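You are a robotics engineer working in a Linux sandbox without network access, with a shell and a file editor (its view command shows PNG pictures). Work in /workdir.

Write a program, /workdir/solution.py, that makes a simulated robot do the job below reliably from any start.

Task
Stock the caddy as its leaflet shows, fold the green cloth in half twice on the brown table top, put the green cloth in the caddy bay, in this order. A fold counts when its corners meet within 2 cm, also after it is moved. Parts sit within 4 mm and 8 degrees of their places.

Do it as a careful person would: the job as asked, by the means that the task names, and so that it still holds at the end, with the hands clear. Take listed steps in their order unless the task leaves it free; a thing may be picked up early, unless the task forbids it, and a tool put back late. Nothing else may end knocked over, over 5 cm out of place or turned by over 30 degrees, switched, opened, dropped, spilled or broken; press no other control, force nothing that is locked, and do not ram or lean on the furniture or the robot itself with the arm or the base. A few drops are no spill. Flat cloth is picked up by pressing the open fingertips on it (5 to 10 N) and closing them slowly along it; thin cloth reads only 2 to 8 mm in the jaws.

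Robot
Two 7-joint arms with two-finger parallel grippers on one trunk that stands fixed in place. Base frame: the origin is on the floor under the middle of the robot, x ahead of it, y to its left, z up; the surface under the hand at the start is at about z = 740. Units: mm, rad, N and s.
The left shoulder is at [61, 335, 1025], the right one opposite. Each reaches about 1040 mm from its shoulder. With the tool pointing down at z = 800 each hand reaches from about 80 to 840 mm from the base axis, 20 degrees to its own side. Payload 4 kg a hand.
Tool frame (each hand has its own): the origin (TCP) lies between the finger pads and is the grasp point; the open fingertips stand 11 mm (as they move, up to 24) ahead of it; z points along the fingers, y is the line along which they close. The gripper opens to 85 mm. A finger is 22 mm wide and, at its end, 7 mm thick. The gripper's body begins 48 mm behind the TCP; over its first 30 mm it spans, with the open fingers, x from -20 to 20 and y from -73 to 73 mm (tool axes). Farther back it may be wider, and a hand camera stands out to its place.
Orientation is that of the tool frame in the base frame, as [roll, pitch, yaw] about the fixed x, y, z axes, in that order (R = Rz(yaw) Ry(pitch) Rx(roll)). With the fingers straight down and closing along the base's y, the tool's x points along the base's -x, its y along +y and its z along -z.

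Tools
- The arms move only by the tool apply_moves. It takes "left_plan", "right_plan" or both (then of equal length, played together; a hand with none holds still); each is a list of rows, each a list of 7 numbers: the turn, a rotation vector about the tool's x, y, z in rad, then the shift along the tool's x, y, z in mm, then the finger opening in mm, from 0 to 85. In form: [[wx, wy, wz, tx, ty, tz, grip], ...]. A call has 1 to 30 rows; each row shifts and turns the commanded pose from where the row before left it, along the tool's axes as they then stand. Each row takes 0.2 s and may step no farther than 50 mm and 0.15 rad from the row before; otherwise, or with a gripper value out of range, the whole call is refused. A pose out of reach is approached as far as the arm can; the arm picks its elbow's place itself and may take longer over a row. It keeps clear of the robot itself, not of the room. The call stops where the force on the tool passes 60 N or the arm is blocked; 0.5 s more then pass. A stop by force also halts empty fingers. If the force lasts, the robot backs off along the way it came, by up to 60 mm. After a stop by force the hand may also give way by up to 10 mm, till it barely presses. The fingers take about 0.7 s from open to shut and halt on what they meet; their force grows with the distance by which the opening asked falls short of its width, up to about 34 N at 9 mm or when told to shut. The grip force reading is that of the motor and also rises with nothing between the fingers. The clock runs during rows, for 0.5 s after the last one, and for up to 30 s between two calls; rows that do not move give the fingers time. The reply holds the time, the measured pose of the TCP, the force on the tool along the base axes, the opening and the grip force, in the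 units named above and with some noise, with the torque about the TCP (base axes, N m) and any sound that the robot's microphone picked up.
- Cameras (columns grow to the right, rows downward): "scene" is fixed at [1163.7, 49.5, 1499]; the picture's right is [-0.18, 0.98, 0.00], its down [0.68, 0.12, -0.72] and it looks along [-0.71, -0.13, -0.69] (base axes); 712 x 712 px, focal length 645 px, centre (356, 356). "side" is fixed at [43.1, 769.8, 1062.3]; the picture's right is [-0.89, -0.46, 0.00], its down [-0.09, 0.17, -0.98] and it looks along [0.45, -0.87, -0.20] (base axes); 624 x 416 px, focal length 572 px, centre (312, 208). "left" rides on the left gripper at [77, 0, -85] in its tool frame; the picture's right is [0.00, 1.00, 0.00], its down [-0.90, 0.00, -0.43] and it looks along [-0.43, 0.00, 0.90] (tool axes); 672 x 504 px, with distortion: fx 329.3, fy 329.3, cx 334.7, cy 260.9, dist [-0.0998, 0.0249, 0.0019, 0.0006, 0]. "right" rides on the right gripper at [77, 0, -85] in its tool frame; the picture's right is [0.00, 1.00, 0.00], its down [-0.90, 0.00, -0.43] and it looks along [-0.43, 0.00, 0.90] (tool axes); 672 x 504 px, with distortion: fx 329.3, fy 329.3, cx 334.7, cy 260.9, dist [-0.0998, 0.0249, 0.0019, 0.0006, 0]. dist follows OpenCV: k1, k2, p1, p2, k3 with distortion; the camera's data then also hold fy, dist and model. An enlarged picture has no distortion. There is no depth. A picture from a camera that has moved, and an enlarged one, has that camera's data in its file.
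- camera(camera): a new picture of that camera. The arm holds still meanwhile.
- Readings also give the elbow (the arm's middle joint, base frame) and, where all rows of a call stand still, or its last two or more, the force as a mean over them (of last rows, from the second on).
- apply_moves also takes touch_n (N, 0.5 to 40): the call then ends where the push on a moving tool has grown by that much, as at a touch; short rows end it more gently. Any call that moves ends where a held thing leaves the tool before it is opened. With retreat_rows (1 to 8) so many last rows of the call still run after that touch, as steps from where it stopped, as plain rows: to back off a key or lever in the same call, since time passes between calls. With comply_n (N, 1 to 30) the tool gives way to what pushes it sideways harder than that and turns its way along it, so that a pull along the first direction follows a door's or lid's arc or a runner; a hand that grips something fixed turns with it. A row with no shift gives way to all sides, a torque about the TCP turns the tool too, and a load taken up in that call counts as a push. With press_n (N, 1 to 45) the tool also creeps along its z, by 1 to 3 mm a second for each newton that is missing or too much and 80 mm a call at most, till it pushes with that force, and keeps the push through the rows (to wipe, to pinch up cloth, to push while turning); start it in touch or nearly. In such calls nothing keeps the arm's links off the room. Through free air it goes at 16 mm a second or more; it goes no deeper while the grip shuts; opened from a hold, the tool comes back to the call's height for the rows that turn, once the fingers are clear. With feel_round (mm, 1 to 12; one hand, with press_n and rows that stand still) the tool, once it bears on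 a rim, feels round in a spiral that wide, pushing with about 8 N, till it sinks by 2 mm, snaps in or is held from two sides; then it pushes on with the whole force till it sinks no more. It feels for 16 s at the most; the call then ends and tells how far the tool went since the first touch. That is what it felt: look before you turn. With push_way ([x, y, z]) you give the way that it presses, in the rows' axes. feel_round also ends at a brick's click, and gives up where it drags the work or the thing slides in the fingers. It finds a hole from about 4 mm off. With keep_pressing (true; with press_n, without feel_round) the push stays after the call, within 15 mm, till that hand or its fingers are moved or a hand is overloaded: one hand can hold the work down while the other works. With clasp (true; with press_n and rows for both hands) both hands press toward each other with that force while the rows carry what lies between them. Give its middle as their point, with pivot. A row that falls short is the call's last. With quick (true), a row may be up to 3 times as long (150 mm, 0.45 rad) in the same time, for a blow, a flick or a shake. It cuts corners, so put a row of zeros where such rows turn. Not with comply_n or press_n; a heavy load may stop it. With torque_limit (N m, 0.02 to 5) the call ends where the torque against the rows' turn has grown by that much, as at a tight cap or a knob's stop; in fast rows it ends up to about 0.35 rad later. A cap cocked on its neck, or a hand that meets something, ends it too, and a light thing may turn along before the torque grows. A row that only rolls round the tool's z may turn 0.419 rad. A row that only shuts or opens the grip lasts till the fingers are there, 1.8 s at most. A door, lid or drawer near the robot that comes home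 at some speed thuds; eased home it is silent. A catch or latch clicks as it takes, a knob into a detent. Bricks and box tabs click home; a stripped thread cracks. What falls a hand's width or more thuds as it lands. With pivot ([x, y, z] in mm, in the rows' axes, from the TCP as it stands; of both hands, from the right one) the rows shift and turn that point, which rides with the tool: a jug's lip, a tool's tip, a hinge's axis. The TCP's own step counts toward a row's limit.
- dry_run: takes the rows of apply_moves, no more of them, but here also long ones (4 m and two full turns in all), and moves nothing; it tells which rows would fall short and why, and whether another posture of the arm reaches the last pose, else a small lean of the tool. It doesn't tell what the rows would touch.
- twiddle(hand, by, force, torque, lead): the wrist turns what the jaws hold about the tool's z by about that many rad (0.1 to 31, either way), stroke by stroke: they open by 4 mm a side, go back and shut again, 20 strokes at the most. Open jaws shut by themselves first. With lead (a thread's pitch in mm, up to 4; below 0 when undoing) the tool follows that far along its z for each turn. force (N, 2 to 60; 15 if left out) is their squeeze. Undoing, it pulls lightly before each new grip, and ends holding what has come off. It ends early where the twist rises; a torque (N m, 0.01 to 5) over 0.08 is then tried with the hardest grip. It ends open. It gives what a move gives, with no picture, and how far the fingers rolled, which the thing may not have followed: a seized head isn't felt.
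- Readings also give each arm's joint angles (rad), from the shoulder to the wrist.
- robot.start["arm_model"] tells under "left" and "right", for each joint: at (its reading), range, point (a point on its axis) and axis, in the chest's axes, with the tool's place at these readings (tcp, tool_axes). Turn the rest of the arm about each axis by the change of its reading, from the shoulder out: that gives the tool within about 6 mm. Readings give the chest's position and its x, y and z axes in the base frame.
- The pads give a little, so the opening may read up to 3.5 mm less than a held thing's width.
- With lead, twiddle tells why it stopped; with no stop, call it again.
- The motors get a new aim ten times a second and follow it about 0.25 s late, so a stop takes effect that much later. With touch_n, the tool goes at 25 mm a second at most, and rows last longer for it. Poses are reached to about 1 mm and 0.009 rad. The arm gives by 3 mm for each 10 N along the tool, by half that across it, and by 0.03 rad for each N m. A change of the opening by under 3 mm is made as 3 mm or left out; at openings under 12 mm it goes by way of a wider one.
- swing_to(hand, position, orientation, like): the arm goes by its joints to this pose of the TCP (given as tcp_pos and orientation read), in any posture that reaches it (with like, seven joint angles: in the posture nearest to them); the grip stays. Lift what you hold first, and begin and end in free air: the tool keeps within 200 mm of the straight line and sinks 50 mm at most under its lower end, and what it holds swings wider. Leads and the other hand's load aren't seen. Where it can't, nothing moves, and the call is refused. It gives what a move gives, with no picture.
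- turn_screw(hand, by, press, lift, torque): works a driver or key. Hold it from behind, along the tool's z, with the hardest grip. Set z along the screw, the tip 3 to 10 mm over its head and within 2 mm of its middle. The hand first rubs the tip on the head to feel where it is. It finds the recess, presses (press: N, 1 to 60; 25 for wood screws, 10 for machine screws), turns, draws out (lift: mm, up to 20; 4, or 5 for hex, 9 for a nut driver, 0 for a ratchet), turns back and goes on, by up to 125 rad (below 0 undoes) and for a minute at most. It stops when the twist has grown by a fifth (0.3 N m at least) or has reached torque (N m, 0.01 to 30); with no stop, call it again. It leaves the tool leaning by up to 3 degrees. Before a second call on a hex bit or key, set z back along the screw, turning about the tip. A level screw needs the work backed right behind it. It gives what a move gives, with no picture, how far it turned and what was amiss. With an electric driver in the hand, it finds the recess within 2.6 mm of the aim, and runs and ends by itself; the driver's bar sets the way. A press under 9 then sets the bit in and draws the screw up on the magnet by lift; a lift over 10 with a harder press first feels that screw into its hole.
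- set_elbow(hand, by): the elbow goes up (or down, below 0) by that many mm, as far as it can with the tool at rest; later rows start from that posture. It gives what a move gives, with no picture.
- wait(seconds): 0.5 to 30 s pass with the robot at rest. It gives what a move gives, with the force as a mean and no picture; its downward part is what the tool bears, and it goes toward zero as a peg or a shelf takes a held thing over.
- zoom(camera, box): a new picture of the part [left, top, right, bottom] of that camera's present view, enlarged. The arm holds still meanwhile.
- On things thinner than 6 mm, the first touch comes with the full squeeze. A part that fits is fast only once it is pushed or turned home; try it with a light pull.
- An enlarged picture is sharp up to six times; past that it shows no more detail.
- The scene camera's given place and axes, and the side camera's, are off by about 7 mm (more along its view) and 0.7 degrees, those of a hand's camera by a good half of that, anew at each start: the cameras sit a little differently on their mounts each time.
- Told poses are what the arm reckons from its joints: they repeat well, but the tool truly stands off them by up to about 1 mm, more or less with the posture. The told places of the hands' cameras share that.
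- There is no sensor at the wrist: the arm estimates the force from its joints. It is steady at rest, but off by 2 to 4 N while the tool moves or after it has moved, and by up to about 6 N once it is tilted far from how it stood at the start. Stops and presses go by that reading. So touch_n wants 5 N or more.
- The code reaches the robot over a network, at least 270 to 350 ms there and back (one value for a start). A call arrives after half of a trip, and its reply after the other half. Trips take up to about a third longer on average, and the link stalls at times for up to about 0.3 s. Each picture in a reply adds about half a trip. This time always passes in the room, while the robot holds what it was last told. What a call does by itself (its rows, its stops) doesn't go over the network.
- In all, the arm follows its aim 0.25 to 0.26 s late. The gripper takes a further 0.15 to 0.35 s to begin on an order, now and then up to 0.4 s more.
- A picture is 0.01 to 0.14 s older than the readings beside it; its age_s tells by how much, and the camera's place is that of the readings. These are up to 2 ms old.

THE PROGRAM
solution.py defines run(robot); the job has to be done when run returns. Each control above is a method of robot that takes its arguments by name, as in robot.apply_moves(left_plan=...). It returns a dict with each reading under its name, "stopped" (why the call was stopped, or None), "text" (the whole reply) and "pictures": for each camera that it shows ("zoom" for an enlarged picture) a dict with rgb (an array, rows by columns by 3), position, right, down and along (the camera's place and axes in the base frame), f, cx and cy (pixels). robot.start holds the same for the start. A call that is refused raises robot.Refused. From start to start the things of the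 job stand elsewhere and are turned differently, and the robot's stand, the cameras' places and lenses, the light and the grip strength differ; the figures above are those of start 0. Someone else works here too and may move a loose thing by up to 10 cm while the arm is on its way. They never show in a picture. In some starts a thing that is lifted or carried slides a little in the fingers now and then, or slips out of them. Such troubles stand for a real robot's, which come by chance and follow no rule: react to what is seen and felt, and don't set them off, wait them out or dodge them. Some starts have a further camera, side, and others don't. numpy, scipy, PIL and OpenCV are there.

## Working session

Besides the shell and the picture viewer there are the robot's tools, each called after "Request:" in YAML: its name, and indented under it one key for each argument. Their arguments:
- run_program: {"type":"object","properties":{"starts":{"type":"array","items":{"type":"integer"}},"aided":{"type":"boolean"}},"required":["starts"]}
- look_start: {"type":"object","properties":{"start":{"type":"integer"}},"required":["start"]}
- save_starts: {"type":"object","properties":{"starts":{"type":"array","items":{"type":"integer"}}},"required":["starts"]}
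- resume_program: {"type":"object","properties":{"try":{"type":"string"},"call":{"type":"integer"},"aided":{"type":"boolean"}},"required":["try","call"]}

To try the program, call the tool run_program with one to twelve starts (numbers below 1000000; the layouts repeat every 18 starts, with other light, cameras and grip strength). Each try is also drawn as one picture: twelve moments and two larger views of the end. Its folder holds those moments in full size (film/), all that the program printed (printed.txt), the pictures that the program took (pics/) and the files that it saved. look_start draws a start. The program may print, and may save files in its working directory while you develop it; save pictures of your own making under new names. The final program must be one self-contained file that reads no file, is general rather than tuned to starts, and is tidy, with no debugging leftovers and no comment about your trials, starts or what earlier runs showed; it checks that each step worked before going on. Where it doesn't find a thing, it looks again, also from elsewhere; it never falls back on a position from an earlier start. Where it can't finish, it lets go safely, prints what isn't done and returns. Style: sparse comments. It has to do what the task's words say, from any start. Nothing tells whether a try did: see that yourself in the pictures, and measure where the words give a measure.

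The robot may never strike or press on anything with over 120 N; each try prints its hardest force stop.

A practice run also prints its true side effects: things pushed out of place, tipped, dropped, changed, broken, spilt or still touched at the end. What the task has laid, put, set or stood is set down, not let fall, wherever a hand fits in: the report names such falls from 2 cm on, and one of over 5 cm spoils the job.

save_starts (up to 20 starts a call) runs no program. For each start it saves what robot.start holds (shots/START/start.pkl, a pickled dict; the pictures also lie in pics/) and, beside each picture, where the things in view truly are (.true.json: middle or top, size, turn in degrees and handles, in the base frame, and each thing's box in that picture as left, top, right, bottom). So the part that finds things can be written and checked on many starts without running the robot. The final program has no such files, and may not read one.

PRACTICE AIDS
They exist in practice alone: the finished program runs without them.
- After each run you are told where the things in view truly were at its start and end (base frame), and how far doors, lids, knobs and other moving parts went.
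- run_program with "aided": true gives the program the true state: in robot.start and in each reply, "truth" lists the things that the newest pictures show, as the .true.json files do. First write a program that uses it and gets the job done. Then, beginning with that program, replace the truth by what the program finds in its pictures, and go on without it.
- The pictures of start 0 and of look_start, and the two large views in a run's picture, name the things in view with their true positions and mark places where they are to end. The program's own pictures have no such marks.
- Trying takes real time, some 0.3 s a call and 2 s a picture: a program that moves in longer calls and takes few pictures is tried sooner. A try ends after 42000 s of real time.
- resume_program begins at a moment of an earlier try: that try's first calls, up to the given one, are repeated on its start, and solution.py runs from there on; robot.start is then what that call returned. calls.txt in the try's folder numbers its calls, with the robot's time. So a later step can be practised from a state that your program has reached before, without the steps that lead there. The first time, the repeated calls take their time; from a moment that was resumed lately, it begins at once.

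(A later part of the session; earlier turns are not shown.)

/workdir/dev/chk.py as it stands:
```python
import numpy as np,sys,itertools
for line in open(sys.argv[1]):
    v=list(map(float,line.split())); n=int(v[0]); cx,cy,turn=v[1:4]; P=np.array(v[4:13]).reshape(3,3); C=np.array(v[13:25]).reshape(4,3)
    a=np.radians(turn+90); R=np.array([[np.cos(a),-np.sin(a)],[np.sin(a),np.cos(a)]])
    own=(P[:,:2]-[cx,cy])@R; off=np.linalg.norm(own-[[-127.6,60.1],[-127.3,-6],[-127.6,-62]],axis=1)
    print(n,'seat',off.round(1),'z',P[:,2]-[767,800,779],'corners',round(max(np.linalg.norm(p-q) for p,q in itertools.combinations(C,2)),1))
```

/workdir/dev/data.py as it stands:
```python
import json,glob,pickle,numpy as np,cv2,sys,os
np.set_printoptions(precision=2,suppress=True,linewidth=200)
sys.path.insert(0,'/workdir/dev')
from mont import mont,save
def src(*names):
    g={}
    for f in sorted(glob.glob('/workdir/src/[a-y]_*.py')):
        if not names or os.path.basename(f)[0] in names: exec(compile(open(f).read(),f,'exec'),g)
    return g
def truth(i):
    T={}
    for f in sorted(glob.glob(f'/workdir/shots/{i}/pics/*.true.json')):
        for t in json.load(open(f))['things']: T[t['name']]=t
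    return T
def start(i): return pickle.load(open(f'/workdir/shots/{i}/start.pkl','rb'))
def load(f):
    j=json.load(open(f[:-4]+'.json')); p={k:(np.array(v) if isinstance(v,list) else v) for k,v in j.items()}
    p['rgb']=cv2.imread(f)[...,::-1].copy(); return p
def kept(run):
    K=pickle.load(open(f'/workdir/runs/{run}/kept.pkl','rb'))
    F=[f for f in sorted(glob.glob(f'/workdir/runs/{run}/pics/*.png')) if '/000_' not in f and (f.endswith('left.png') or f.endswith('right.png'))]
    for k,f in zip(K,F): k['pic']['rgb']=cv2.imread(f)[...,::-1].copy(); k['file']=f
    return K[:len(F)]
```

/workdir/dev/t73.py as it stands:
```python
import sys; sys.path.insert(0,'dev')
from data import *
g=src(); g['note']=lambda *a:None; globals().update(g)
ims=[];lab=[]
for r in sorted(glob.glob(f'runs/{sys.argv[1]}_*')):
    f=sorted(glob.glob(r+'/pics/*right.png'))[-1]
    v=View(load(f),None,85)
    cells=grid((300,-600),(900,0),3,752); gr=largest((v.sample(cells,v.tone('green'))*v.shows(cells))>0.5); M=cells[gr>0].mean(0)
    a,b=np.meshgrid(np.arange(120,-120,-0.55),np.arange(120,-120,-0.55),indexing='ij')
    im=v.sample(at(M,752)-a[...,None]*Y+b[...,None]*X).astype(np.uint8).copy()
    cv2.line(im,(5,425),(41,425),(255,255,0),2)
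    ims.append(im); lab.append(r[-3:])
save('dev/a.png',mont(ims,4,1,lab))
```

Request:
run_program:
  starts: [449,450,451,452,453,455,457,461,468,469,470,473]

```text
start 449: the program ran to its end; ended at 283 s after 131 calls; force stops 0; side effects: none; picture: runs/050_start449/film.png
truly, at the start (base frame, mm): blue caddy middle [545.0, -367.0, 773.0], turned -89.0 degrees; filler tub middle [631.0, -197.0, 761.0], turned 122.0 degrees; roller sleeve middle [479.0, -162.0, 778.0], turned -133.0 degrees; stain bottle middle [405.0, -229.0, 773.0], turned -40.0 degrees; green cloth middle [557.0, 68.0, 741.0], its own corners [[380.0, -107.0, 741.0], [684.0, -132.0, 741.0], [722.0, 231.0, 741.0], [418.0, 255.0, 741.0]], 100% lying open; brown table top top [680.0, 175.0, 740.0], turned -90.0 degrees; caddy bay top [580.0, -367.0, 746.0], turned -89.0 degrees; white mailer right inner wall middle [490.0, 337.0, 741.0], turned to 0.0 degrees (shut 90.0, open 0.0)
truly, at the end (base frame, mm): blue caddy middle [545.0, -367.0, 773.0], turned -89.0 degrees; filler tub middle [417.0, -309.0, 767.0], turned 85.0 degrees; roller sleeve middle [418.0, -375.0, 800.0], turned -161.0 degrees; stain bottle middle [418.0, -431.0, 779.0], turned -24.0 degrees; green cloth middle [592.0, -376.0, 754.0], its own corners [[671.0, -285.0, 747.0], [669.0, -294.0, 753.0], [665.0, -294.0, 747.0], [659.0, -295.0, 749.0]], 26% lying open; brown table top top [680.0, 175.0, 740.0], turned -90.0 degrees; caddy bay top [580.0, -367.0, 746.0], turned -89.0 degrees; white mailer front wall middle [404.0, 520.0, 741.0], turned to 0.0 degrees (shut 90.0, open 0.0); white mailer right front ear middle [405.0, 410.0, 741.0], turned to -0.0 degrees (shut 90.0, open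 0.0); white mailer middle [490.0, 520.0, 741.0], turned -90.0 degrees; white mailer right outer wall middle [490.0, 402.0, 741.0], turned to -0.0 degrees (shut 90.0, open 0.0); white mailer left front ear middle [405.0, 630.0, 741.0], turned to -0.0 degrees (shut 90.0, open 0.0); white mailer right wall top middle [490.0, 369.0, 741.0], turned to 0.0 degrees (shut 90.0, open 0.0); white mailer right inner wall middle [490.0, 337.0, 741.0], turned to 0.0 degrees (shut 90.0, open 0.0); white mailer left outer wall middle [490.0, 638.0, 741.0], turned to -0.0 degrees (shut 90.0, open 0.0); white mailer back wall middle [576.0, 520.0, 741.0], turned to -0.0 degrees (shut 90.0, open 0.0)
truly, parts that move: white mailer right inner wall turns from 90 (shut) to 0 (open) degrees: 0 at the start, 0 to 0 on the way, 0 at the end; white mailer front wall turns from 90 (shut) to 0 (open) degrees: 0 at the start, 0 to 0 on the way, 0 at the end; white mailer right front ear turns from 90 (shut) to 0 (open) degrees: -0 at the start, -0 to -0 on the way, -0 at the end; white mailer right outer wall turns from 90 (shut) to 0 (open) degrees: -0 at the start, -0 to -0 on the way, -0 at the end; white mailer left front ear turns from 90 (shut) to 0 (open) degrees: -0 at the start, -0 to -0 on the way, -0 at the end; white mailer right wall top turns from 90 (shut) to 0 (open) degrees: 0 at the start, 0 to 0 on the way, 0 at the end; white mailer left outer wall turns from 90 (shut) to 0 (open) degrees: -0 at the start, -0 to -0 on the way, -0 at the end; white mailer back wall turns from 90 (shut) to 0 (open) degrees: -0 at the start, -0 to -0 on the way, -0 at the end

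start 450: the program ran to its end; ended at 301 s after 132 calls; force stops 0; side effects: none; picture: runs/050_start450/film.png
truly, at the start (base frame, mm): blue caddy middle [570.0, -308.0, 773.0], turned -90.0 degrees; filler tub middle [717.0, -26.0, 761.0], turned 116.0 degrees; roller sleeve middle [703.0, -115.0, 778.0], turned -26.0 degrees; stain bottle middle [401.0, -156.0, 773.0], turned 150.0 degrees; green cloth middle [547.0, 122.0, 741.0], its own corners [[386.0, -67.0, 741.0], [691.0, -67.0, 741.0], [699.0, 298.0, 741.0], [394.0, 298.0, 741.0]], 100% lying open; brown table top top [680.0, 225.0, 740.0], turned -90.0 degrees; caddy bay top [605.0, -308.0, 746.0], turned -90.0 degrees; white mailer right inner wall middle [490.0, 387.0, 741.0], turned to 0.0 degrees (shut 90.0, open 0.0); white mailer right wall top middle [490.0, 419.0, 741.0], turned to 0.0 degrees (shut 90.0, open 0.0)
truly, at the end (base frame, mm): blue caddy middle [570.0, -308.0, 773.0], turned -90.0 degrees; filler tub middle [443.0, -249.0, 767.0], turned -78.0 degrees; roller sleeve middle [442.0, -315.0, 800.0], turned -102.0 degrees; stain bottle middle [442.0, -371.0, 779.0], turned -151.0 degrees; green cloth middle [616.0, -316.0, 753.0], its own corners [[701.0, -236.0, 750.0], [692.0, -243.0, 752.0], [695.0, -236.0, 747.0], [692.0, -238.0, 749.0]], 26% lying open; brown table top top [680.0, 225.0, 740.0], turned -90.0 degrees; caddy bay top [605.0, -308.0, 746.0], turned -90.0 degrees; white mailer right front ear middle [405.0, 460.0, 741.0], turned to -0.0 degrees (shut 90.0, open 0.0); white mailer front wall middle [404.0, 570.0, 741.0], turned to 0.0 degrees (shut 90.0, open 0.0); white mailer right outer wall middle [490.0, 452.0, 741.0],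 turned to -0.0 degrees (shut 90.0, open 0.0); white mailer right wall top middle [490.0, 419.0, 741.0], turned to 0.0 degrees (shut 90.0, open 0.0); white mailer middle [490.0, 570.0, 741.0], turned -90.0 degrees; white mailer right inner wall middle [490.0, 387.0, 741.0], turned to 0.0 degrees (shut 90.0, open 0.0); white mailer right back ear middle [574.0, 460.0, 741.0], turned to 0.0 degrees (shut 90.0, open 0.0); white mailer left front ear middle [405.0, 680.0, 741.0], turned to -0.0 degrees (shut 90.0, open 0.0); white mailer back wall middle [576.0, 570.0, 741.0], turned to -0.0 degrees (shut 90.0, open 0.0)
truly, parts that move: white mailer right inner wall turns from 90 (shut) to 0 (open) degrees: 0 at the start, 0 to 0 on the way, 0 at the end; white mailer right wall top turns from 90 (shut) to 0 (open) degrees: 0 at the start, 0 to 0 on the way, 0 at the end; white mailer right front ear turns from 90 (shut) to 0 (open) degrees: -0 at the start, -0 to -0 on the way, -0 at the end; white mailer front wall turns from 90 (shut) to 0 (open) degrees: 0 at the start, 0 to 0 on the way, 0 at the end; white mailer right outer wall turns from 90 (shut) to 0 (open) degrees: -0 at the start, -0 to -0 on the way, -0 at the end; white mailer right back ear turns from 90 (shut) to 0 (open) degrees: 0 at the start, 0 to 0 on the way, 0 at the end; white mailer left front ear turns from 90 (shut) to 0 (open) degrees: -0 at the start, -0 to -0 on the way, -0 at the end; white mailer back wall turns from 90 (shut) to 0 (open) degrees: -0 at the start, -0 to -0 on the way, -0 at the end

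start 451: the program ran to its end; ended at 365 s after 159 calls; force stops 0; side effects: none; picture: runs/050_start451/film.png
truly, at the start (base frame, mm): blue caddy middle [617.0, -213.0, 773.0], turned -86.0 degrees; filler tub middle [536.0, -36.0, 761.0], turned -29.0 degrees; roller sleeve middle [692.0, -16.0, 778.0], turned 94.0 degrees; stain bottle middle [608.0, -17.0, 773.0], turned 150.0 degrees; green cloth middle [673.0, 227.0, 742.0], its own corners [[555.0, 15.0, 741.0], [810.0, 69.0, 741.0], [796.0, 418.0, 742.0], [495.0, 375.0, 741.0]], 99% lying open; brown table top top [780.0, 325.0, 740.0], turned -90.0 degrees; caddy bay top [652.0, -211.0, 746.0], turned -86.0 degrees; white mailer right inner wall middle [590.0, 487.0, 741.0], turned to 0.0 degrees (shut 90.0, open 0.0); white mailer right wall top middle [590.0, 519.0, 741.0], turned to 0.0 degrees (shut 90.0, open 0.0); white mailer right front ear middle [505.0, 560.0, 741.0], turned to -0.0 degrees (shut 90.0, open 0.0); white mailer right outer wall middle [590.0, 552.0, 741.0], turned to -0.0 degrees (shut 90.0, open 0.0)
truly, at the end (base frame, mm): blue caddy middle [618.0, -214.0, 773.0], turned -86.0 degrees; filler tub middle [486.0, -162.0, 767.0], turned -52.0 degrees; roller sleeve middle [491.0, -229.0, 800.0], turned 70.0 degrees; stain bottle middle [496.0, -285.0, 779.0], turned -146.0 degrees; green cloth middle [655.0, -205.0, 751.0], its own corners [[742.0, -131.0, 749.0], [736.0, -139.0, 752.0], [741.0, -127.0, 747.0], [739.0, -127.0, 749.0]], 28% lying open; brown table top top [780.0, 325.0, 740.0], turned -90.0 degrees; caddy bay top [653.0, -211.0, 746.0], turned -86.0 degrees; white mailer right front ear middle [505.0, 560.0, 741.0], turned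 to -0.0 degrees (shut 90.0, open 0.0); white mailer right inner wall middle [590.0, 487.0, 741.0], turned to 0.0 degrees (shut 90.0, open 0.0); white mailer right wall top middle [590.0, 519.0, 741.0], turned to 0.0 degrees (shut 90.0, open 0.0); white mailer right outer wall middle [590.0, 552.0, 741.0], turned to -0.0 degrees (shut 90.0, open 0.0); white mailer front wall middle [504.0, 670.0, 741.0], turned to 0.0 degrees (shut 90.0, open 0.0); white mailer middle [590.0, 670.0, 741.0], turned -90.0 degrees; white mailer left front ear middle [505.0, 780.0, 741.0], turned to -0.0 degrees (shut 90.0, open 0.0)
truly, parts that move: white mailer right inner wall turns from 90 (shut) to 0 (open) degrees: 0 at the start, 0 to 0 on the way, 0 at the end; white mailer right wall top turns from 90 (shut) to 0 (open) degrees: 0 at the start, 0 to 0 on the way, 0 at the end; white mailer right front ear turns from 90 (shut) to 0 (open) degrees: -0 at the start, -0 to -0 on the way, -0 at the end; white mailer right outer wall turns from 90 (shut) to 0 (open) degrees: -0 at the start, -0 to -0 on the way, -0 at the end; white mailer front wall turns from 90 (shut) to 0 (open) degrees: 0 at the start, 0 to 0 on the way, 0 at the end; white mailer right back ear turns from 90 (shut) to 0 (open) degrees: 0 at the start, 0 to 0 on the way, 0 at the end; white mailer left front ear turns from 90 (shut) to 0 (open) degrees: -0 at the start, -0 to -0 on the way, -0 at the end; white mailer back wall turns from 90 (shut) to 0 (open) degrees: -0 at the start, -0 to -0 on the way, -0 at the end

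start 452: the program ran to its end; ended at 299 s after 132 calls; force stops 0; side effects: none; picture: runs/050_start452/film.png
truly, at the start (base frame, mm): blue caddy middle [559.0, -338.0, 773.0], turned 87.0 degrees; filler tub middle [486.0, -115.0, 761.0], turned -24.0 degrees; roller sleeve middle [725.0, -141.0, 778.0], turned 81.0 degrees; stain bottle middle [561.0, -146.0, 773.0], turned -150.0 degrees; green cloth middle [531.0, 128.0, 741.0], its own corners [[332.0, -22.0, 741.0], [630.0, -87.0, 741.0], [716.0, 267.0, 741.0], [418.0, 332.0, 741.0]], 100% lying open; brown table top top [680.0, 225.0, 740.0], turned -90.0 degrees; caddy bay top [524.0, -336.0, 746.0], turned 87.0 degrees; white mailer right inner wall middle [490.0, 387.0, 741.0], turned to 0.0 degrees (shut 90.0, open 0.0); white mailer right wall top middle [490.0, 419.0, 741.0], turned to 0.0 degrees (shut 90.0, open 0.0); white mailer right outer wall middle [490.0, 452.0, 741.0], turned to -0.0 degrees (shut 90.0, open 0.0); white mailer right back ear middle [574.0, 460.0, 741.0], turned to 0.0 degrees (shut 90.0, open 0.0)
truly, at the end (base frame, mm): blue caddy middle [559.0, -337.0, 773.0], turned 87.0 degrees; filler tub middle [684.0, -404.0, 767.0], turned 89.0 degrees; roller sleeve middle [688.0, -338.0, 800.0], turned 141.0 degrees; stain bottle middle [689.0, -282.0, 779.0], turned 102.0 degrees; green cloth middle [534.0, -347.0, 753.0], its own corners [[621.0, -265.0, 748.0], [614.0, -271.0, 752.0], [615.0, -273.0, 747.0], [610.0, -273.0, 748.0]], 26% lying open; brown table top top [680.0, 225.0, 740.0], turned -90.0 degrees; caddy bay top [524.0, -335.0, 746.0], turned 87.0 degrees; white mailer right front ear middle [405.0, 460.0, 741.0], turned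 to -0.0 degrees (shut 90.0, open 0.0); white mailer front wall middle [404.0, 570.0, 741.0], turned to 0.0 degrees (shut 90.0, open 0.0); white mailer right outer wall middle [490.0, 452.0, 741.0], turned to -0.0 degrees (shut 90.0, open 0.0); white mailer right wall top middle [490.0, 419.0, 741.0], turned to 0.0 degrees (shut 90.0, open 0.0); white mailer middle [490.0, 570.0, 741.0], turned -90.0 degrees; white mailer right inner wall middle [490.0, 387.0, 741.0], turned to 0.0 degrees (shut 90.0, open 0.0); white mailer right back ear middle [574.0, 460.0, 741.0], turned to 0.0 degrees (shut 90.0, open 0.0); white mailer left front ear middle [405.0, 680.0, 741.0], turned to -0.0 degrees (shut 90.0, open 0.0); white mailer back wall middle [576.0, 570.0, 741.0], turned to -0.0 degrees (shut 90.0, open 0.0)
truly, parts that move: white mailer right inner wall turns from 90 (shut) to 0 (open) degrees: 0 at the start, 0 to 0 on the way, 0 at the end; white mailer right wall top turns from 90 (shut) to 0 (open) degrees: 0 at the start, 0 to 0 on the way, 0 at the end; white mailer right outer wall turns from 90 (shut) to 0 (open) degrees: -0 at the start, -0 to -0 on the way, -0 at the end; white mailer right back ear turns from 90 (shut) to 0 (open) degrees: 0 at the start, 0 to 0 on the way, 0 at the end; white mailer right front ear turns from 90 (shut) to 0 (open) degrees: -0 at the start, -0 to -0 on the way, -0 at the end; white mailer front wall turns from 90 (shut) to 0 (open) degrees: 0 at the start, 0 to 0 on the way, 0 at the end; white mailer left front ear turns from 90 (shut) to 0 (open) degrees: -0 at the start, -0 to -0 on the way, -0 at the end; white mailer back wall turns from 90 (shut) to 0 (open) degrees: -0 at the start, -0 to -0 on the way, -0 at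 the end

start 453: the program ran to its end; ended at 393 s after 179 calls; force stops 0; side effects: none; picture: runs/050_start453/film.png
truly, at the start (base frame, mm): blue caddy middle [586.0, -272.0, 773.0], turned 98.0 degrees; filler tub middle [480.0, -79.0, 761.0], turned -69.0 degrees; roller sleeve middle [788.0, -63.0, 778.0], turned -115.0 degrees; stain bottle middle [580.0, -102.0, 773.0], turned 115.0 degrees; green cloth middle [553.0, 152.0, 741.0], its own corners [[400.0, -44.0, 741.0], [705.0, -30.0, 741.0], [697.0, 334.0, 741.0], [393.0, 321.0, 741.0]], 100% lying open; brown table top top [730.0, 275.0, 740.0], turned -90.0 degrees; caddy bay top [551.0, -276.0, 746.0], turned 98.0 degrees; white mailer right inner wall middle [540.0, 437.0, 741.0], turned to 0.0 degrees (shut 90.0, open 0.0); white mailer right wall top middle [540.0, 469.0, 741.0], turned to 0.0 degrees (shut 90.0, open 0.0); white mailer right outer wall middle [540.0, 502.0, 741.0], turned to -0.0 degrees (shut 90.0, open 0.0)
truly, at the end (base frame, mm): blue caddy middle [586.0, -272.0, 773.0], turned 98.0 degrees; filler tub middle [720.0, -314.0, 767.0], turned -68.0 degrees; roller sleeve middle [711.0, -249.0, 800.0], turned 170.0 degrees; stain bottle middle [704.0, -193.0, 779.0], turned 3.0 degrees; green cloth middle [560.0, -280.0, 752.0], its own corners [[638.0, -193.0, 749.0], [629.0, -198.0, 752.0], [634.0, -193.0, 747.0], [630.0, -194.0, 749.0]], 27% lying open; brown table top top [730.0, 275.0, 740.0], turned -90.0 degrees; caddy bay top [551.0, -277.0, 746.0], turned 98.0 degrees; white mailer right front ear middle [455.0, 510.0, 741.0], turned to -0.0 degrees (shut 90.0, open 0.0); white mailer front wall middle [454.0, 620.0, 741.0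], turned to 0.0 degrees (shut 90.0, open 0.0); white mailer right wall top middle [540.0, 469.0, 741.0], turned to 0.0 degrees (shut 90.0, open 0.0); white mailer right outer wall middle [540.0, 502.0, 741.0], turned to -0.0 degrees (shut 90.0, open 0.0); white mailer right inner wall middle [540.0, 437.0, 741.0], turned to 0.0 degrees (shut 90.0, open 0.0); white mailer middle [540.0, 620.0, 741.0], turned -90.0 degrees; white mailer right back ear middle [624.0, 510.0, 741.0], turned to 0.0 degrees (shut 90.0, open 0.0); white mailer left front ear middle [455.0, 730.0, 741.0], turned to -0.0 degrees (shut 90.0, open 0.0); white mailer back wall middle [626.0, 620.0, 741.0], turned to -0.0 degrees (shut 90.0, open 0.0)
truly, parts that move: white mailer right inner wall turns from 90 (shut) to 0 (open) degrees: 0 at the start, 0 to 0 on the way, 0 at the end; white mailer right wall top turns from 90 (shut) to 0 (open) degrees: 0 at the start, 0 to 0 on the way, 0 at the end; white mailer right outer wall turns from 90 (shut) to 0 (open) degrees: -0 at the start, -0 to -0 on the way, -0 at the end; white mailer right front ear turns from 90 (shut) to 0 (open) degrees: -0 at the start, -0 to -0 on the way, -0 at the end; white mailer front wall turns from 90 (shut) to 0 (open) degrees: 0 at the start, 0 to 0 on the way, 0 at the end; white mailer right back ear turns from 90 (shut) to 0 (open) degrees: 0 at the start, 0 to 0 on the way, 0 at the end; white mailer left front ear turns from 90 (shut) to 0 (open) degrees: -0 at the start, -0 to -0 on the way, -0 at the end; white mailer back wall turns from 90 (shut) to 0 (open) degrees: -0 at the start, -0 to -0 on the way, -0 at the end

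start 455: the program ran to its end; ended at 298 s after 131 calls; force stops 0; side effects: none; picture: runs/050_start455/film.png
truly, at the start (base frame, mm): blue caddy middle [610.0, -221.0, 773.0], turned -94.0 degrees; filler tub middle [632.0, -48.0, 761.0], turned -83.0 degrees; roller sleeve middle [514.0, -35.0, 778.0], turned -174.0 degrees; stain bottle middle [711.0, -20.0, 773.0], turned -94.0 degrees; green cloth middle [572.0, 241.0, 741.0], its own corners [[412.0, 51.0, 741.0], [717.0, 53.0, 741.0], [723.0, 418.0, 741.0], [418.0, 415.0, 741.0]], 100% lying open; brown table top top [730.0, 325.0, 740.0], turned -90.0 degrees; caddy bay top [645.0, -223.0, 746.0], turned -94.0 degrees; white mailer right inner wall middle [540.0, 487.0, 741.0], turned to 0.0 degrees (shut 90.0, open 0.0); white mailer right wall top middle [540.0, 519.0, 741.0], turned to 0.0 degrees (shut 90.0, open 0.0); white mailer right outer wall middle [540.0, 552.0, 741.0], turned to -0.0 degrees (shut 90.0, open 0.0); white mailer right front ear middle [455.0, 560.0, 741.0], turned to -0.0 degrees (shut 90.0, open 0.0); white mailer right back ear middle [624.0, 560.0, 741.0], turned to 0.0 degrees (shut 90.0, open 0.0)
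truly, at the end (base frame, mm): blue caddy middle [610.0, -221.0, 773.0], turned -94.0 degrees; filler tub middle [486.0, -154.0, 767.0], turned -139.0 degrees; roller sleeve middle [483.0, -219.0, 800.0], turned 174.0 degrees; stain bottle middle [479.0, -275.0, 779.0], turned -38.0 degrees; green cloth middle [657.0, -235.0, 755.0], its own corners [[744.0, -156.0, 747.0], [738.0, -161.0, 753.0], [734.0, -161.0, 747.0], [732.0, -165.0, 749.0]], 24% lying open; brown table top top [730.0, 325.0, 740.0], turned -90.0 degrees; caddy bay top [645.0, -223.0, 746.0], turned -94.0 degrees; white mailer right front ear middle [455.0, 560.0, 741.0], turned to -0.0 degrees (shut 90.0, open 0.0); white mailer right inner wall middle [540.0, 487.0, 741.0], turned to 0.0 degrees (shut 90.0, open 0.0); white mailer right wall top middle [540.0, 519.0, 741.0], turned to 0.0 degrees (shut 90.0, open 0.0); white mailer right outer wall middle [540.0, 552.0, 741.0], turned to -0.0 degrees (shut 90.0, open 0.0); white mailer front wall middle [454.0, 670.0, 741.0], turned to 0.0 degrees (shut 90.0, open 0.0); white mailer middle [540.0, 670.0, 741.0], turned -90.0 degrees; white mailer right back ear middle [624.0, 560.0, 741.0], turned to 0.0 degrees (shut 90.0, open 0.0); white mailer back wall middle [626.0, 670.0, 741.0], turned to -0.0 degrees (shut 90.0, open 0.0); white mailer right lid wing middle [711.0, 572.0, 741.0], turned to 0.0 degrees (shut 90.0, open 0.0)
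truly, parts that move: white mailer right inner wall turns from 90 (shut) to 0 (open) degrees: 0 at the start, 0 to 0 on the way, 0 at the end; white mailer right wall top turns from 90 (shut) to 0 (open) degrees: 0 at the start, 0 to 0 on the way, 0 at the end; white mailer right outer wall turns from 90 (shut) to 0 (open) degrees: -0 at the start, -0 to -0 on the way, -0 at the end; white mailer right front ear turns from 90 (shut) to 0 (open) degrees: -0 at the start, -0 to -0 on the way, -0 at the end; white mailer right back ear turns from 90 (shut) to 0 (open) degrees: 0 at the start, 0 to 0 on the way, 0 at the end; white mailer front wall turns from 90 (shut) to 0 (open) degrees: 0 at the start, 0 to 0 on the way, 0 at the end; white mailer back wall turns from 90 (shut) to 0 (open) degrees: -0 at the start, -0 to -0 on the way, -0 at the end; white mailer right lid wing turns from 90 (shut) to 0 (open) degrees: 0 at the start, 0 to 0 on the way, 0 at the end

start 457: the program ran to its end; ended at 298 s after 131 calls; force stops 0; side effects: none; picture: runs/050_start457/film.png
truly, at the start (base frame, mm): blue caddy middle [538.0, -224.0, 773.0], turned -89.0 degrees; filler tub middle [614.0, -35.0, 761.0], turned -85.0 degrees; roller sleeve middle [734.0, -25.0, 778.0], turned 23.0 degrees; stain bottle middle [514.0, -86.0, 773.0], turned -84.0 degrees; green cloth middle [545.0, 197.0, 741.0], its own corners [[389.0, 3.0, 741.0], [694.0, 12.0, 741.0], [691.0, 377.0, 741.0], [386.0, 368.0, 741.0]], 100% lying open; brown table top top [680.0, 325.0, 740.0], turned -90.0 degrees; caddy bay top [573.0, -223.0, 746.0], turned -89.0 degrees; white mailer right inner wall middle [490.0, 487.0, 741.0], turned to 0.0 degrees (shut 90.0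, open 0.0); leaflet middle [873.0, 107.0, 873.0], turned -91.0 degrees; white mailer right wall top middle [490.0, 519.0, 741.0], turned to 0.0 degrees (shut 90.0, open 0.0)
truly, at the end (base frame, mm): blue caddy middle [538.0, -224.0, 773.0], turned -89.0 degrees; filler tub middle [408.0, -167.0, 767.0], turned -137.0 degrees; roller sleeve middle [410.0, -233.0, 800.0], turned 24.0 degrees; stain bottle middle [411.0, -288.0, 779.0], turned -81.0 degrees; green cloth middle [578.0, -229.0, 754.0], its own corners [[664.0, -149.0, 747.0], [658.0, -156.0, 751.0], [653.0, -147.0, 747.0], [648.0, -150.0, 749.0]], 26% lying open; brown table top top [680.0, 325.0, 740.0], turned -90.0 degrees; caddy bay top [573.0, -223.0, 746.0], turned -89.0 degrees; white mailer right front ear middle [405.0, 560.0, 741.0], turned to -0.0 degrees (shut 90.0, open 0.0); white mailer right inner wall middle [490.0, 487.0, 741.0], turned to 0.0 degrees (shut 90.0, open 0.0); white mailer right wall top middle [490.0, 519.0, 741.0], turned to 0.0 degrees (shut 90.0, open 0.0); white mailer right outer wall middle [490.0, 552.0, 741.0], turned to -0.0 degrees (shut 90.0, open 0.0); white mailer front wall middle [404.0, 670.0, 741.0], turned to 0.0 degrees (shut 90.0, open 0.0); white mailer right back ear middle [575.0, 560.0, 741.0], turned to 0.0 degrees (shut 90.0, open 0.0); white mailer middle [490.0, 670.0, 741.0], turned -90.0 degrees; white mailer back wall middle [576.0, 670.0, 741.0], turned to -0.0 degrees (shut 90.0, open 0.0); white mailer right lid wing middle [661.0, 571.0, 741.0], turned to 0.0 degrees (shut 90.0, open 0.0)
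truly, parts that move: white mailer right inner wall turns from 90 (shut) to 0 (open) degrees: 0 at the start, 0 to 0 on the way, 0 at the end; white mailer right wall top turns from 90 (shut) to 0 (open) degrees: 0 at the start, 0 to 0 on the way, 0 at the end; white mailer right front ear turns from 90 (shut) to 0 (open) degrees: -0 at the start, -0 to -0 on the way, -0 at the end; white mailer right outer wall turns from 90 (shut) to 0 (open) degrees: -0 at the start, -0 to -0 on the way, -0 at the end; white mailer front wall turns from 90 (shut) to 0 (open) degrees: 0 at the start, 0 to 0 on the way, 0 at the end; white mailer right back ear turns from 90 (shut) to 0 (open) degrees: 0 at the start, 0 to 0 on the way, 0 at the end; white mailer back wall turns from 90 (shut) to 0 (open) degrees: -0 at the start, -0 to -0 on the way, -0 at the end; white mailer right lid wing turns from 90 (shut) to 0 (open) degrees: 0 at the start, 0 to 0 on the way, 0 at the end

start 461: the program ran to its end; ended at 281 s after 131 calls; force stops 0; side effects: none; picture: runs/050_start461/film.png
truly, at the start (base frame, mm): blue caddy middle [550.0, -361.0, 773.0], turned -89.0 degrees; filler tub middle [467.0, -205.0, 761.0], turned -88.0 degrees; roller sleeve middle [606.0, -198.0, 778.0], turned -101.0 degrees; stain bottle middle [400.0, -214.0, 773.0], turned 140.0 degrees; green cloth middle [550.0, 95.0, 741.0], its own corners [[424.0, -119.0, 741.0], [724.0, -66.0, 741.0], [670.0, 294.0, 741.0], [369.0, 242.0, 741.0]], 100% lying open; brown table top top [680.0, 175.0, 740.0], turned -90.0 degrees; caddy bay top [585.0, -360.0, 746.0], turned -89.0 degrees; white mailer right inner wall middle [490.0, 337.0, 741.0], turned to 0.0 degrees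 (shut 90.0, open 0.0); white mailer right wall top middle [490.0, 369.0, 741.0], turned to 0.0 degrees (shut 90.0, open 0.0)
truly, at the end (base frame, mm): blue caddy middle [550.0, -361.0, 773.0], turned -89.0 degrees; filler tub middle [423.0, -303.0, 767.0], turned -155.0 degrees; roller sleeve middle [423.0, -369.0, 800.0], turned -113.0 degrees; stain bottle middle [424.0, -426.0, 779.0], turned -173.0 degrees; green cloth middle [598.0, -364.0, 755.0], its own corners [[680.0, -280.0, 749.0], [673.0, -288.0, 752.0], [675.0, -284.0, 747.0], [669.0, -284.0, 748.0]], 25% lying open; brown table top top [680.0, 175.0, 740.0], turned -90.0 degrees; caddy bay top [585.0, -360.0, 746.0], turned -89.0 degrees; white mailer front wall middle [404.0, 520.0, 741.0], turned to 0.0 degrees (shut 90.0, open 0.0); white mailer right front ear middle [405.0, 410.0, 741.0], turned to -0.0 degrees (shut 90.0, open 0.0); white mailer middle [490.0, 520.0, 741.0], turned -90.0 degrees; white mailer right outer wall middle [490.0, 402.0, 741.0], turned to -0.0 degrees (shut 90.0, open 0.0); white mailer left front ear middle [405.0, 630.0, 741.0], turned to -0.0 degrees (shut 90.0, open 0.0); white mailer right wall top middle [490.0, 369.0, 741.0], turned to 0.0 degrees (shut 90.0, open 0.0); white mailer right inner wall middle [490.0, 337.0, 741.0], turned to 0.0 degrees (shut 90.0, open 0.0); white mailer left outer wall middle [490.0, 638.0, 741.0], turned to -0.0 degrees (shut 90.0, open 0.0); white mailer back wall middle [576.0, 520.0, 741.0], turned to -0.0 degrees (shut 90.0, open 0.0)
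truly, parts that move: white mailer right inner wall turns from 90 (shut) to 0 (open) degrees: 0 at the start, 0 to 0 on the way, 0 at the end; white mailer right wall top turns from 90 (shut) to 0 (open) degrees: 0 at the start, 0 to 0 on the way, 0 at the end; white mailer front wall turns from 90 (shut) to 0 (open) degrees: 0 at the start, 0 to 0 on the way, 0 at the end; white mailer right front ear turns from 90 (shut) to 0 (open) degrees: -0 at the start, -0 to -0 on the way, -0 at the end; white mailer right outer wall turns from 90 (shut) to 0 (open) degrees: -0 at the start, -0 to -0 on the way, -0 at the end; white mailer left front ear turns from 90 (shut) to 0 (open) degrees: -0 at the start, -0 to -0 on the way, -0 at the end; white mailer left outer wall turns from 90 (shut) to 0 (open) degrees: -0 at the start, -0 to -0 on the way, -0 at the end; white mailer back wall turns from 90 (shut) to 0 (open) degrees: -0 at the start, -0 to -0 on the way, -0 at the end

start 468: the program ran to its end; ended at 305 s after 132 calls; force stops 0; side effects: none; picture: runs/050_start468/film.png
truly, at the start (base frame, mm): blue caddy middle [570.0, -308.0, 773.0], turned -90.0 degrees; filler tub middle [717.0, -26.0, 761.0], turned 116.0 degrees; roller sleeve middle [703.0, -115.0, 778.0], turned -26.0 degrees; stain bottle middle [401.0, -156.0, 773.0], turned 150.0 degrees; green cloth middle [547.0, 122.0, 741.0], its own corners [[386.0, -67.0, 741.0], [691.0, -67.0, 741.0], [699.0, 298.0, 741.0], [394.0, 298.0, 741.0]], 100% lying open; brown table top top [680.0, 225.0, 740.0], turned -90.0 degrees; caddy bay top [605.0, -308.0, 746.0], turned -90.0 degrees; white mailer right inner wall middle [490.0, 387.0, 741.0], turned to 0.0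 degrees (shut 90.0, open 0.0)
truly, at the end (base frame, mm): blue caddy middle [570.0, -308.0, 773.0], turned -90.0 degrees; filler tub middle [442.0, -249.0, 767.0], turned 12.0 degrees; roller sleeve middle [442.0, -315.0, 800.0], turned -101.0 degrees; stain bottle middle [444.0, -372.0, 779.0], turned 172.0 degrees; green cloth middle [616.0, -315.0, 754.0], its own corners [[696.0, -230.0, 749.0], [689.0, -237.0, 752.0], [691.0, -232.0, 747.0], [686.0, -234.0, 749.0]], 26% lying open; brown table top top [680.0, 225.0, 740.0], turned -90.0 degrees; caddy bay top [605.0, -308.0, 746.0], turned -90.0 degrees; white mailer right front ear middle [405.0, 460.0, 741.0], turned to -0.0 degrees (shut 90.0, open 0.0); white mailer front wall middle [404.0, 570.0, 741.0], turned to 0.0 degrees (shut 90.0, open 0.0); white mailer right outer wall middle [490.0, 452.0, 741.0], turned to -0.0 degrees (shut 90.0, open 0.0); white mailer right wall top middle [490.0, 419.0, 741.0], turned to 0.0 degrees (shut 90.0, open 0.0); white mailer middle [490.0, 570.0, 741.0], turned -90.0 degrees; white mailer right inner wall middle [490.0, 387.0, 741.0], turned to 0.0 degrees (shut 90.0, open 0.0); white mailer right back ear middle [574.0, 460.0, 741.0], turned to 0.0 degrees (shut 90.0, open 0.0); white mailer left front ear middle [405.0, 680.0, 741.0], turned to -0.0 degrees (shut 90.0, open 0.0); white mailer back wall middle [576.0, 570.0, 741.0], turned to -0.0 degrees (shut 90.0, open 0.0)
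truly, parts that move: white mailer right inner wall turns from 90 (shut) to 0 (open) degrees: 0 at the start, 0 to 0 on the way, 0 at the end; white mailer right front ear turns from 90 (shut) to 0 (open) degrees: -0 at the start, -0 to -0 on the way, -0 at the end; white mailer front wall turns from 90 (shut) to 0 (open) degrees: 0 at the start, 0 to 0 on the way, 0 at the end; white mailer right outer wall turns from 90 (shut) to 0 (open) degrees: -0 at the start, -0 to -0 on the way, -0 at the end; white mailer right wall top turns from 90 (shut) to 0 (open) degrees: 0 at the start, 0 to 0 on the way, 0 at the end; white mailer right back ear turns from 90 (shut) to 0 (open) degrees: 0 at the start, 0 to 0 on the way, 0 at the end; white mailer left front ear turns from 90 (shut) to 0 (open) degrees: -0 at the start, -0 to -0 on the way, -0 at the end; white mailer back wall turns from 90 (shut) to 0 (open) degrees: -0 at the start, -0 to -0 on the way, -0 at the end

start 469: the program ran to its end; ended at 397 s after 179 calls; force stops 0; side effects: none; picture: runs/050_start469/film.png
truly, at the start (base frame, mm): blue caddy middle [617.0, -213.0, 773.0], turned -86.0 degrees; filler tub middle [536.0, -36.0, 761.0], turned -29.0 degrees; roller sleeve middle [692.0, -16.0, 778.0], turned 94.0 degrees; stain bottle middle [608.0, -17.0, 773.0], turned 150.0 degrees; green cloth middle [673.0, 227.0, 742.0], its own corners [[555.0, 15.0, 741.0], [810.0, 69.0, 741.0], [796.0, 418.0, 742.0], [495.0, 375.0, 741.0]], 99% lying open; brown table top top [780.0, 325.0, 740.0], turned -90.0 degrees; caddy bay top [652.0, -211.0, 746.0], turned -86.0 degrees
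truly, at the end (base frame, mm): blue caddy middle [617.0, -214.0, 773.0], turned -86.0 degrees; filler tub middle [485.0, -164.0, 767.0], turned -96.0 degrees; roller sleeve middle [489.0, -229.0, 800.0], turned 68.0 degrees; stain bottle middle [494.0, -285.0, 779.0], turned -146.0 degrees; green cloth middle [658.0, -211.0, 754.0], its own corners [[739.0, -133.0, 749.0], [733.0, -139.0, 752.0], [737.0, -128.0, 747.0], [736.0, -129.0, 749.0]], 25% lying open; brown table top top [780.0, 325.0, 740.0], turned -90.0 degrees; caddy bay top [651.0, -211.0, 746.0], turned -86.0 degrees; white mailer right front ear middle [505.0, 560.0, 741.0], turned to -0.0 degrees (shut 90.0, open 0.0); white mailer right inner wall middle [590.0, 487.0, 741.0], turned to 0.0 degrees (shut 90.0, open 0.0); white mailer right wall top middle [590.0, 519.0, 741.0], turned to 0.0 degrees (shut 90.0, open 0.0); white mailer right outer wall middle [590.0, 552.0, 741.0], turned to -0.0 degrees (shut 90.0, open 0.0); white mailer front wall middle [504.0, 670.0, 741.0], turned to 0.0 degrees (shut 90.0, open 0.0); white mailer middle [590.0, 670.0, 741.0], turned -90.0 degrees; white mailer right back ear middle [674.0, 560.0, 741.0], turned to 0.0 degrees (shut 90.0, open 0.0); white mailer left front ear middle [505.0, 780.0, 741.0], turned to -0.0 degrees (shut 90.0, open 0.0); white mailer back wall middle [676.0, 670.0, 741.0], turned to -0.0 degrees (shut 90.0, open 0.0)
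truly, parts that move: white mailer right front ear turns from 90 (shut) to 0 (open) degrees: -0 at the start, -0 to -0 on the way, -0 at the end; white mailer right inner wall turns from 90 (shut) to 0 (open) degrees: 0 at the start, 0 to 0 on the way, 0 at the end; white mailer right wall top turns from 90 (shut) to 0 (open) degrees: 0 at the start, 0 to 0 on the way, 0 at the end; white mailer right outer wall turns from 90 (shut) to 0 (open) degrees: -0 at the start, -0 to -0 on the way, -0 at the end; white mailer front wall turns from 90 (shut) to 0 (open) degrees: 0 at the start, 0 to 0 on the way, 0 at the end; white mailer right back ear turns from 90 (shut) to 0 (open) degrees: 0 at the start, 0 to 0 on the way, 0 at the end; white mailer left front ear turns from 90 (shut) to 0 (open) degrees: -0 at the start, -0 to -0 on the way, -0 at the end; white mailer back wall turns from 90 (shut) to 0 (open) degrees: -0 at the start, -0 to -0 on the way, -0 at the end

start 470: the program ran to its end; ended at 328 s after 148 calls; force stops 0; side effects: none; picture: runs/050_start470/film.png
truly, at the start (base frame, mm): blue caddy middle [559.0, -338.0, 773.0], turned 87.0 degrees; filler tub middle [486.0, -115.0, 761.0], turned -24.0 degrees; roller sleeve middle [725.0, -141.0, 778.0], turned 81.0 degrees; stain bottle middle [561.0, -146.0, 773.0], turned -150.0 degrees; green cloth middle [531.0, 128.0, 741.0], its own corners [[332.0, -22.0, 741.0], [630.0, -87.0, 741.0], [716.0, 267.0, 741.0], [418.0, 332.0, 741.0]], 100% lying open; brown table top top [680.0, 225.0, 740.0], turned -90.0 degrees; caddy bay top [524.0, -336.0, 746.0], turned 87.0 degrees; leaflet middle [874.0, -209.0, 873.0], turned -86.0 degrees
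truly, at the end (base frame, mm): blue caddy middle [559.0, -338.0, 773.0], turned 87.0 degrees; filler tub middle [682.0, -406.0, 767.0], turned 111.0 degrees; roller sleeve middle [687.0, -339.0, 800.0], turned 138.0 degrees; stain bottle middle [690.0, -283.0, 779.0], turned 101.0 degrees; green cloth middle [534.0, -343.0, 753.0], its own corners [[625.0, -262.0, 747.0], [616.0, -270.0, 752.0], [617.0, -270.0, 747.0], [610.0, -270.0, 749.0]], 26% lying open; brown table top top [680.0, 225.0, 740.0], turned -90.0 degrees; caddy bay top [524.0, -335.0, 746.0], turned 87.0 degrees; white mailer right front ear middle [405.0, 460.0, 741.0], turned to -0.0 degrees (shut 90.0, open 0.0); white mailer front wall middle [404.0, 570.0, 741.0], turned to 0.0 degrees (shut 90.0, open 0.0); white mailer right outer wall middle [490.0, 452.0, 741.0], turned to -0.0 degrees (shut 90.0, open 0.0); white mailer right wall top middle [490.0, 419.0, 741.0], turned to 0.0 degrees (shut 90.0, open 0.0); white mailer middle [490.0, 570.0, 741.0], turned -90.0 degrees; white mailer right inner wall middle [490.0, 387.0, 741.0], turned to 0.0 degrees (shut 90.0, open 0.0); white mailer right back ear middle [574.0, 460.0, 741.0], turned to 0.0 degrees (shut 90.0, open 0.0); white mailer left front ear middle [405.0, 680.0, 741.0], turned to -0.0 degrees (shut 90.0, open 0.0); white mailer back wall middle [576.0, 570.0, 741.0], turned to -0.0 degrees (shut 90.0, open 0.0)
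truly, parts that move: white mailer right front ear turns from 90 (shut) to 0 (open) degrees: -0 at the start, -0 to -0 on the way, -0 at the end; white mailer front wall turns from 90 (shut) to 0 (open) degrees: 0 at the start, 0 to 0 on the way, 0 at the end; white mailer right outer wall turns from 90 (shut) to 0 (open) degrees: -0 at the start, -0 to -0 on the way, -0 at the end; white mailer right wall top turns from 90 (shut) to 0 (open) degrees: 0 at the start, 0 to 0 on the way, 0 at the end; white mailer right inner wall turns from 90 (shut) to 0 (open) degrees: 0 at the start, 0 to 0 on the way, 0 at the end; white mailer right back ear turns from 90 (shut) to 0 (open) degrees: 0 at the start, 0 to 0 on the way, 0 at the end; white mailer left front ear turns from 90 (shut) to 0 (open) degrees: -0 at the start, -0 to -0 on the way, -0 at the end; white mailer back wall turns from 90 (shut) to 0 (open) degrees: -0 at the start, -0 to -0 on the way, -0 at the end

start 473: the program ran to its end; ended at 297 s after 133 calls; force stops 0; side effects: none; picture: runs/050_start473/film.png
truly, at the start (base frame, mm): blue caddy middle [610.0, -221.0, 773.0], turned -94.0 degrees; filler tub middle [632.0, -48.0, 761.0], turned -83.0 degrees; roller sleeve middle [514.0, -35.0, 778.0], turned -174.0 degrees; stain bottle middle [711.0, -20.0, 773.0], turned -94.0 degrees; green cloth middle [572.0, 241.0, 741.0], its own corners [[412.0, 51.0, 741.0], [717.0, 53.0, 741.0], [723.0, 418.0, 741.0], [418.0, 415.0, 741.0]], 100% lying open; brown table top top [730.0, 325.0, 740.0], turned -90.0 degrees; caddy bay top [645.0, -223.0, 746.0], turned -94.0 degrees; white mailer right inner wall middle [540.0, 487.0, 741.0], turned to 0.0 degrees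 (shut 90.0, open 0.0); white mailer right wall top middle [540.0, 519.0, 741.0], turned to 0.0 degrees (shut 90.0, open 0.0)
truly, at the end (base frame, mm): blue caddy middle [610.0, -221.0, 773.0], turned -94.0 degrees; filler tub middle [486.0, -153.0, 767.0], turned -138.0 degrees; roller sleeve middle [482.0, -219.0, 800.0], turned 172.0 degrees; stain bottle middle [480.0, -275.0, 779.0], turned -60.0 degrees; green cloth middle [657.0, -231.0, 756.0], its own corners [[744.0, -154.0, 747.0], [736.0, -160.0, 751.0], [736.0, -155.0, 747.0], [730.0, -155.0, 749.0]], 26% lying open; brown table top top [730.0, 325.0, 740.0], turned -90.0 degrees; caddy bay top [645.0, -223.0, 746.0], turned -94.0 degrees; white mailer right front ear middle [455.0, 560.0, 741.0], turned to -0.0 degrees (shut 90.0, open 0.0); white mailer right inner wall middle [540.0, 487.0, 741.0], turned to 0.0 degrees (shut 90.0, open 0.0); white mailer right wall top middle [540.0, 519.0, 741.0], turned to 0.0 degrees (shut 90.0, open 0.0); white mailer right outer wall middle [540.0, 552.0, 741.0], turned to -0.0 degrees (shut 90.0, open 0.0); white mailer front wall middle [454.0, 670.0, 741.0], turned to 0.0 degrees (shut 90.0, open 0.0); white mailer middle [540.0, 670.0, 741.0], turned -90.0 degrees; white mailer right back ear middle [624.0, 560.0, 741.0], turned to 0.0 degrees (shut 90.0, open 0.0); white mailer left front ear middle [455.0, 780.0, 741.0], turned to -0.0 degrees (shut 90.0, open 0.0); white mailer back wall middle [626.0, 670.0, 741.0], turned to -0.0 degrees (shut 90.0, open 0.0)
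truly, parts that move: white mailer right inner wall turns from 90 (shut) to 0 (open) degrees: 0 at the start, 0 to 0 on the way, 0 at the end; white mailer right wall top turns from 90 (shut) to 0 (open) degrees: 0 at the start, 0 to 0 on the way, 0 at the end; white mailer right front ear turns from 90 (shut) to 0 (open) degrees: -0 at the start, -0 to -0 on the way, -0 at the end; white mailer right outer wall turns from 90 (shut) to 0 (open) degrees: -0 at the start, -0 to -0 on the way, -0 at the end; white mailer front wall turns from 90 (shut) to 0 (open) degrees: 0 at the start, 0 to 0 on the way, 0 at the end; white mailer right back ear turns from 90 (shut) to 0 (open) degrees: 0 at the start, 0 to 0 on the way, 0 at the end; white mailer left front ear turns from 90 (shut) to 0 (open) degrees: -0 at the start, -0 to -0 on the way, -0 at the end; white mailer back wall turns from 90 (shut) to 0 (open) degrees: -0 at the start, -0 to -0 on the way, -0 at the end
```

```bash
cd /workdir; cmp solution.py dev/final_049.py && echo same; cat > dev/r050.txt <<'E'
449 545 -367 -89 417 -309 767 418 -375 800 418 -431 779 671 -285 747 669 -294 753 665 -294 747 659 -295 749
450 570 -308 -90 443 -249 767 442 -315 800 442 -371 779 701 -236 750 692 -243 752 695 -236 747 692 -238 749
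451 618 -214 -86 486 -162 767 491 -229 800 496 -285 779 742 -131 749 736 -139 752 741 -127 747 739 -127 749
452 559 -337 87 684 -404 767 688 -338 800 689 -282 779 621 -265 748 614 -271 752 615 -273 747 610 -273 748
453 586 -272 98 720 -314 767 711 -249 800 704 -193 779 638 -193 749 629 -198 752 634 -193 747 630 -194 749
455 610 -221 -94 486 -154 767 483 -219 800 479 -275 779 744 -156 747 738 -161 753 734 -161 747 732 -165 749
457 538 -224 -89 408 -167 767 410 -233 800 411 -288 779 664 -149 747 658 -156 751 653 -147 747 648 -150 749
461 550 -361 -89 423 -303 767 423 -369 800 424 -426 779 680 -280 749 673 -288 752 675 -284 747 669 -284 748
468 570 -308 -90 442 -249 767 442 -315 800 444 -372 779 696 -230 749 689 -237 752 691 -232 747 686 -234 749
469 617 -214 -86 485 -164 767 489 -229 800 494 -285 779 739 -133 749 733 -139 752 737 -128 747 736 -129 749
470 559 -338 87 682 -406 767 687 -339 800 690 -283 779 625 -262 747 616 -270 752 617 -270 747 610 -270 749
473 610 -221 -94 486 -153 767 482 -219 800 480 -275 779 744 -154 747 736 -160 751 736 -155 747 730 -155 749
E
python3 dev/chk.py dev/r050.txt; cat runs/050_*/printed.txt; python3 dev/t73.py 050; for s in 450 451 452 453 469 470 473; do echo $s $(awk '{printf "%s", substr($4,1,1)}' runs/050_start$s/calls.txt); done
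```

```text
same
449 seat [0.6 0.3 0.5] z [0. 0. 0.] corners 15.7
450 seat [1.3 1.2 1.1] z [0. 0. 0.] corners 11.6
451 seat [1.1 0.4 1. ] z [0. 0. 0.] corners 13.9
452 seat [0.8 1.6 0.7] z [0. 0. 0.] corners 13.6
453 seat [0.8 0.7 0.3] z [0. 0. 0.] corners 10.7
455 seat [2.1 1.  1.2] z [0. 0. 0.] corners 15.1
457 seat [1.6 1.1 0.5] z [0. 0. 0.] corners 16.2
461 seat [1.6 0.3 0.9] z [0. 0. 0.] corners 11.7
468 seat [1.2 1.2 2.6] z [0. 0. 0.] corners 10.8
469 seat [1.2 1.4 0.3] z [0. 0. 0.] corners 12.7
470 seat [1.8 0.7 0.4] z [0. 0. 0.] corners 17.1
473 seat [1.2 1.1 1.9] z [0. 0. 0.] corners 14.2
450 ssacacacacacaaacaacaaaacacacaaacacaaaacacacaaacacaaaacaccacacacaaccaaaaaaaaaaaacacaacaaaaaaaaaaaaaaaaaacacaaaaaaacaacaaaaaaacaaaaaca
451 ssacacacacacaaacaaacacacacacaaacacaaaacacacaaacacaaaacacacaaacacaaaacaccacacacaaaaaaacacacaaccaaaaaaaaaaaacacaacaaaaaaaaaaaaaaaaaacacaaaaaaacaacaaaaaaacaaaaaca
452 ssacacacacacaaacacaaaacacacaaacaacaaaacacacaaacacaaaacaccacacacaaccaaaaaaaaaaaacacaacaaaaaaaaaaaaaaaaaacacaaaaaaacaacaaaaaaacaaaaaca
453 ssacacacacacaaacaaacacacacacaaacaaacacacacacaaacaaacacacacacaaacacaaaacacacaaacacaaaacacacaaacacaaaacaccacacacaaccaaaaaaaaaaaacacaacaaaaaaaaaaaaaaaaaacacaaaaaaacaacaaaaaaacaaaaaca
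469 ssacacacacacaaacaaacacacacacaaacaaaaaaacacacacacaaacacaaaacacacaaacacaaaacacacaaacacaaaacaccacacacaaaaaaacacacaaccaaaaaaaaaaaacacaacaaaaaaaaaaaaaaaaaacacaaaaaaacaacaaaaaaacaaaaaca
470 ssacacacacacaaacaaacacacacacaaacacaaaacacacaaacaacaaaacacacaaacacaaaacaccacacacaaccaaaaaaaaaaaacacaacaaaaaaaaaaaaaaaaaacacaaaaaaacaacaaaaaaacaaaaaca
473 ssacacacacacaaacacaaaacacacaaacacaaaacacacaaacacacaaaacaccacacacaaccaaaaaaaaaaaacacaacaaaaaaaaaaaaaaaaaacacaaaaaaacaacaaaaaaacaaaaaca
```

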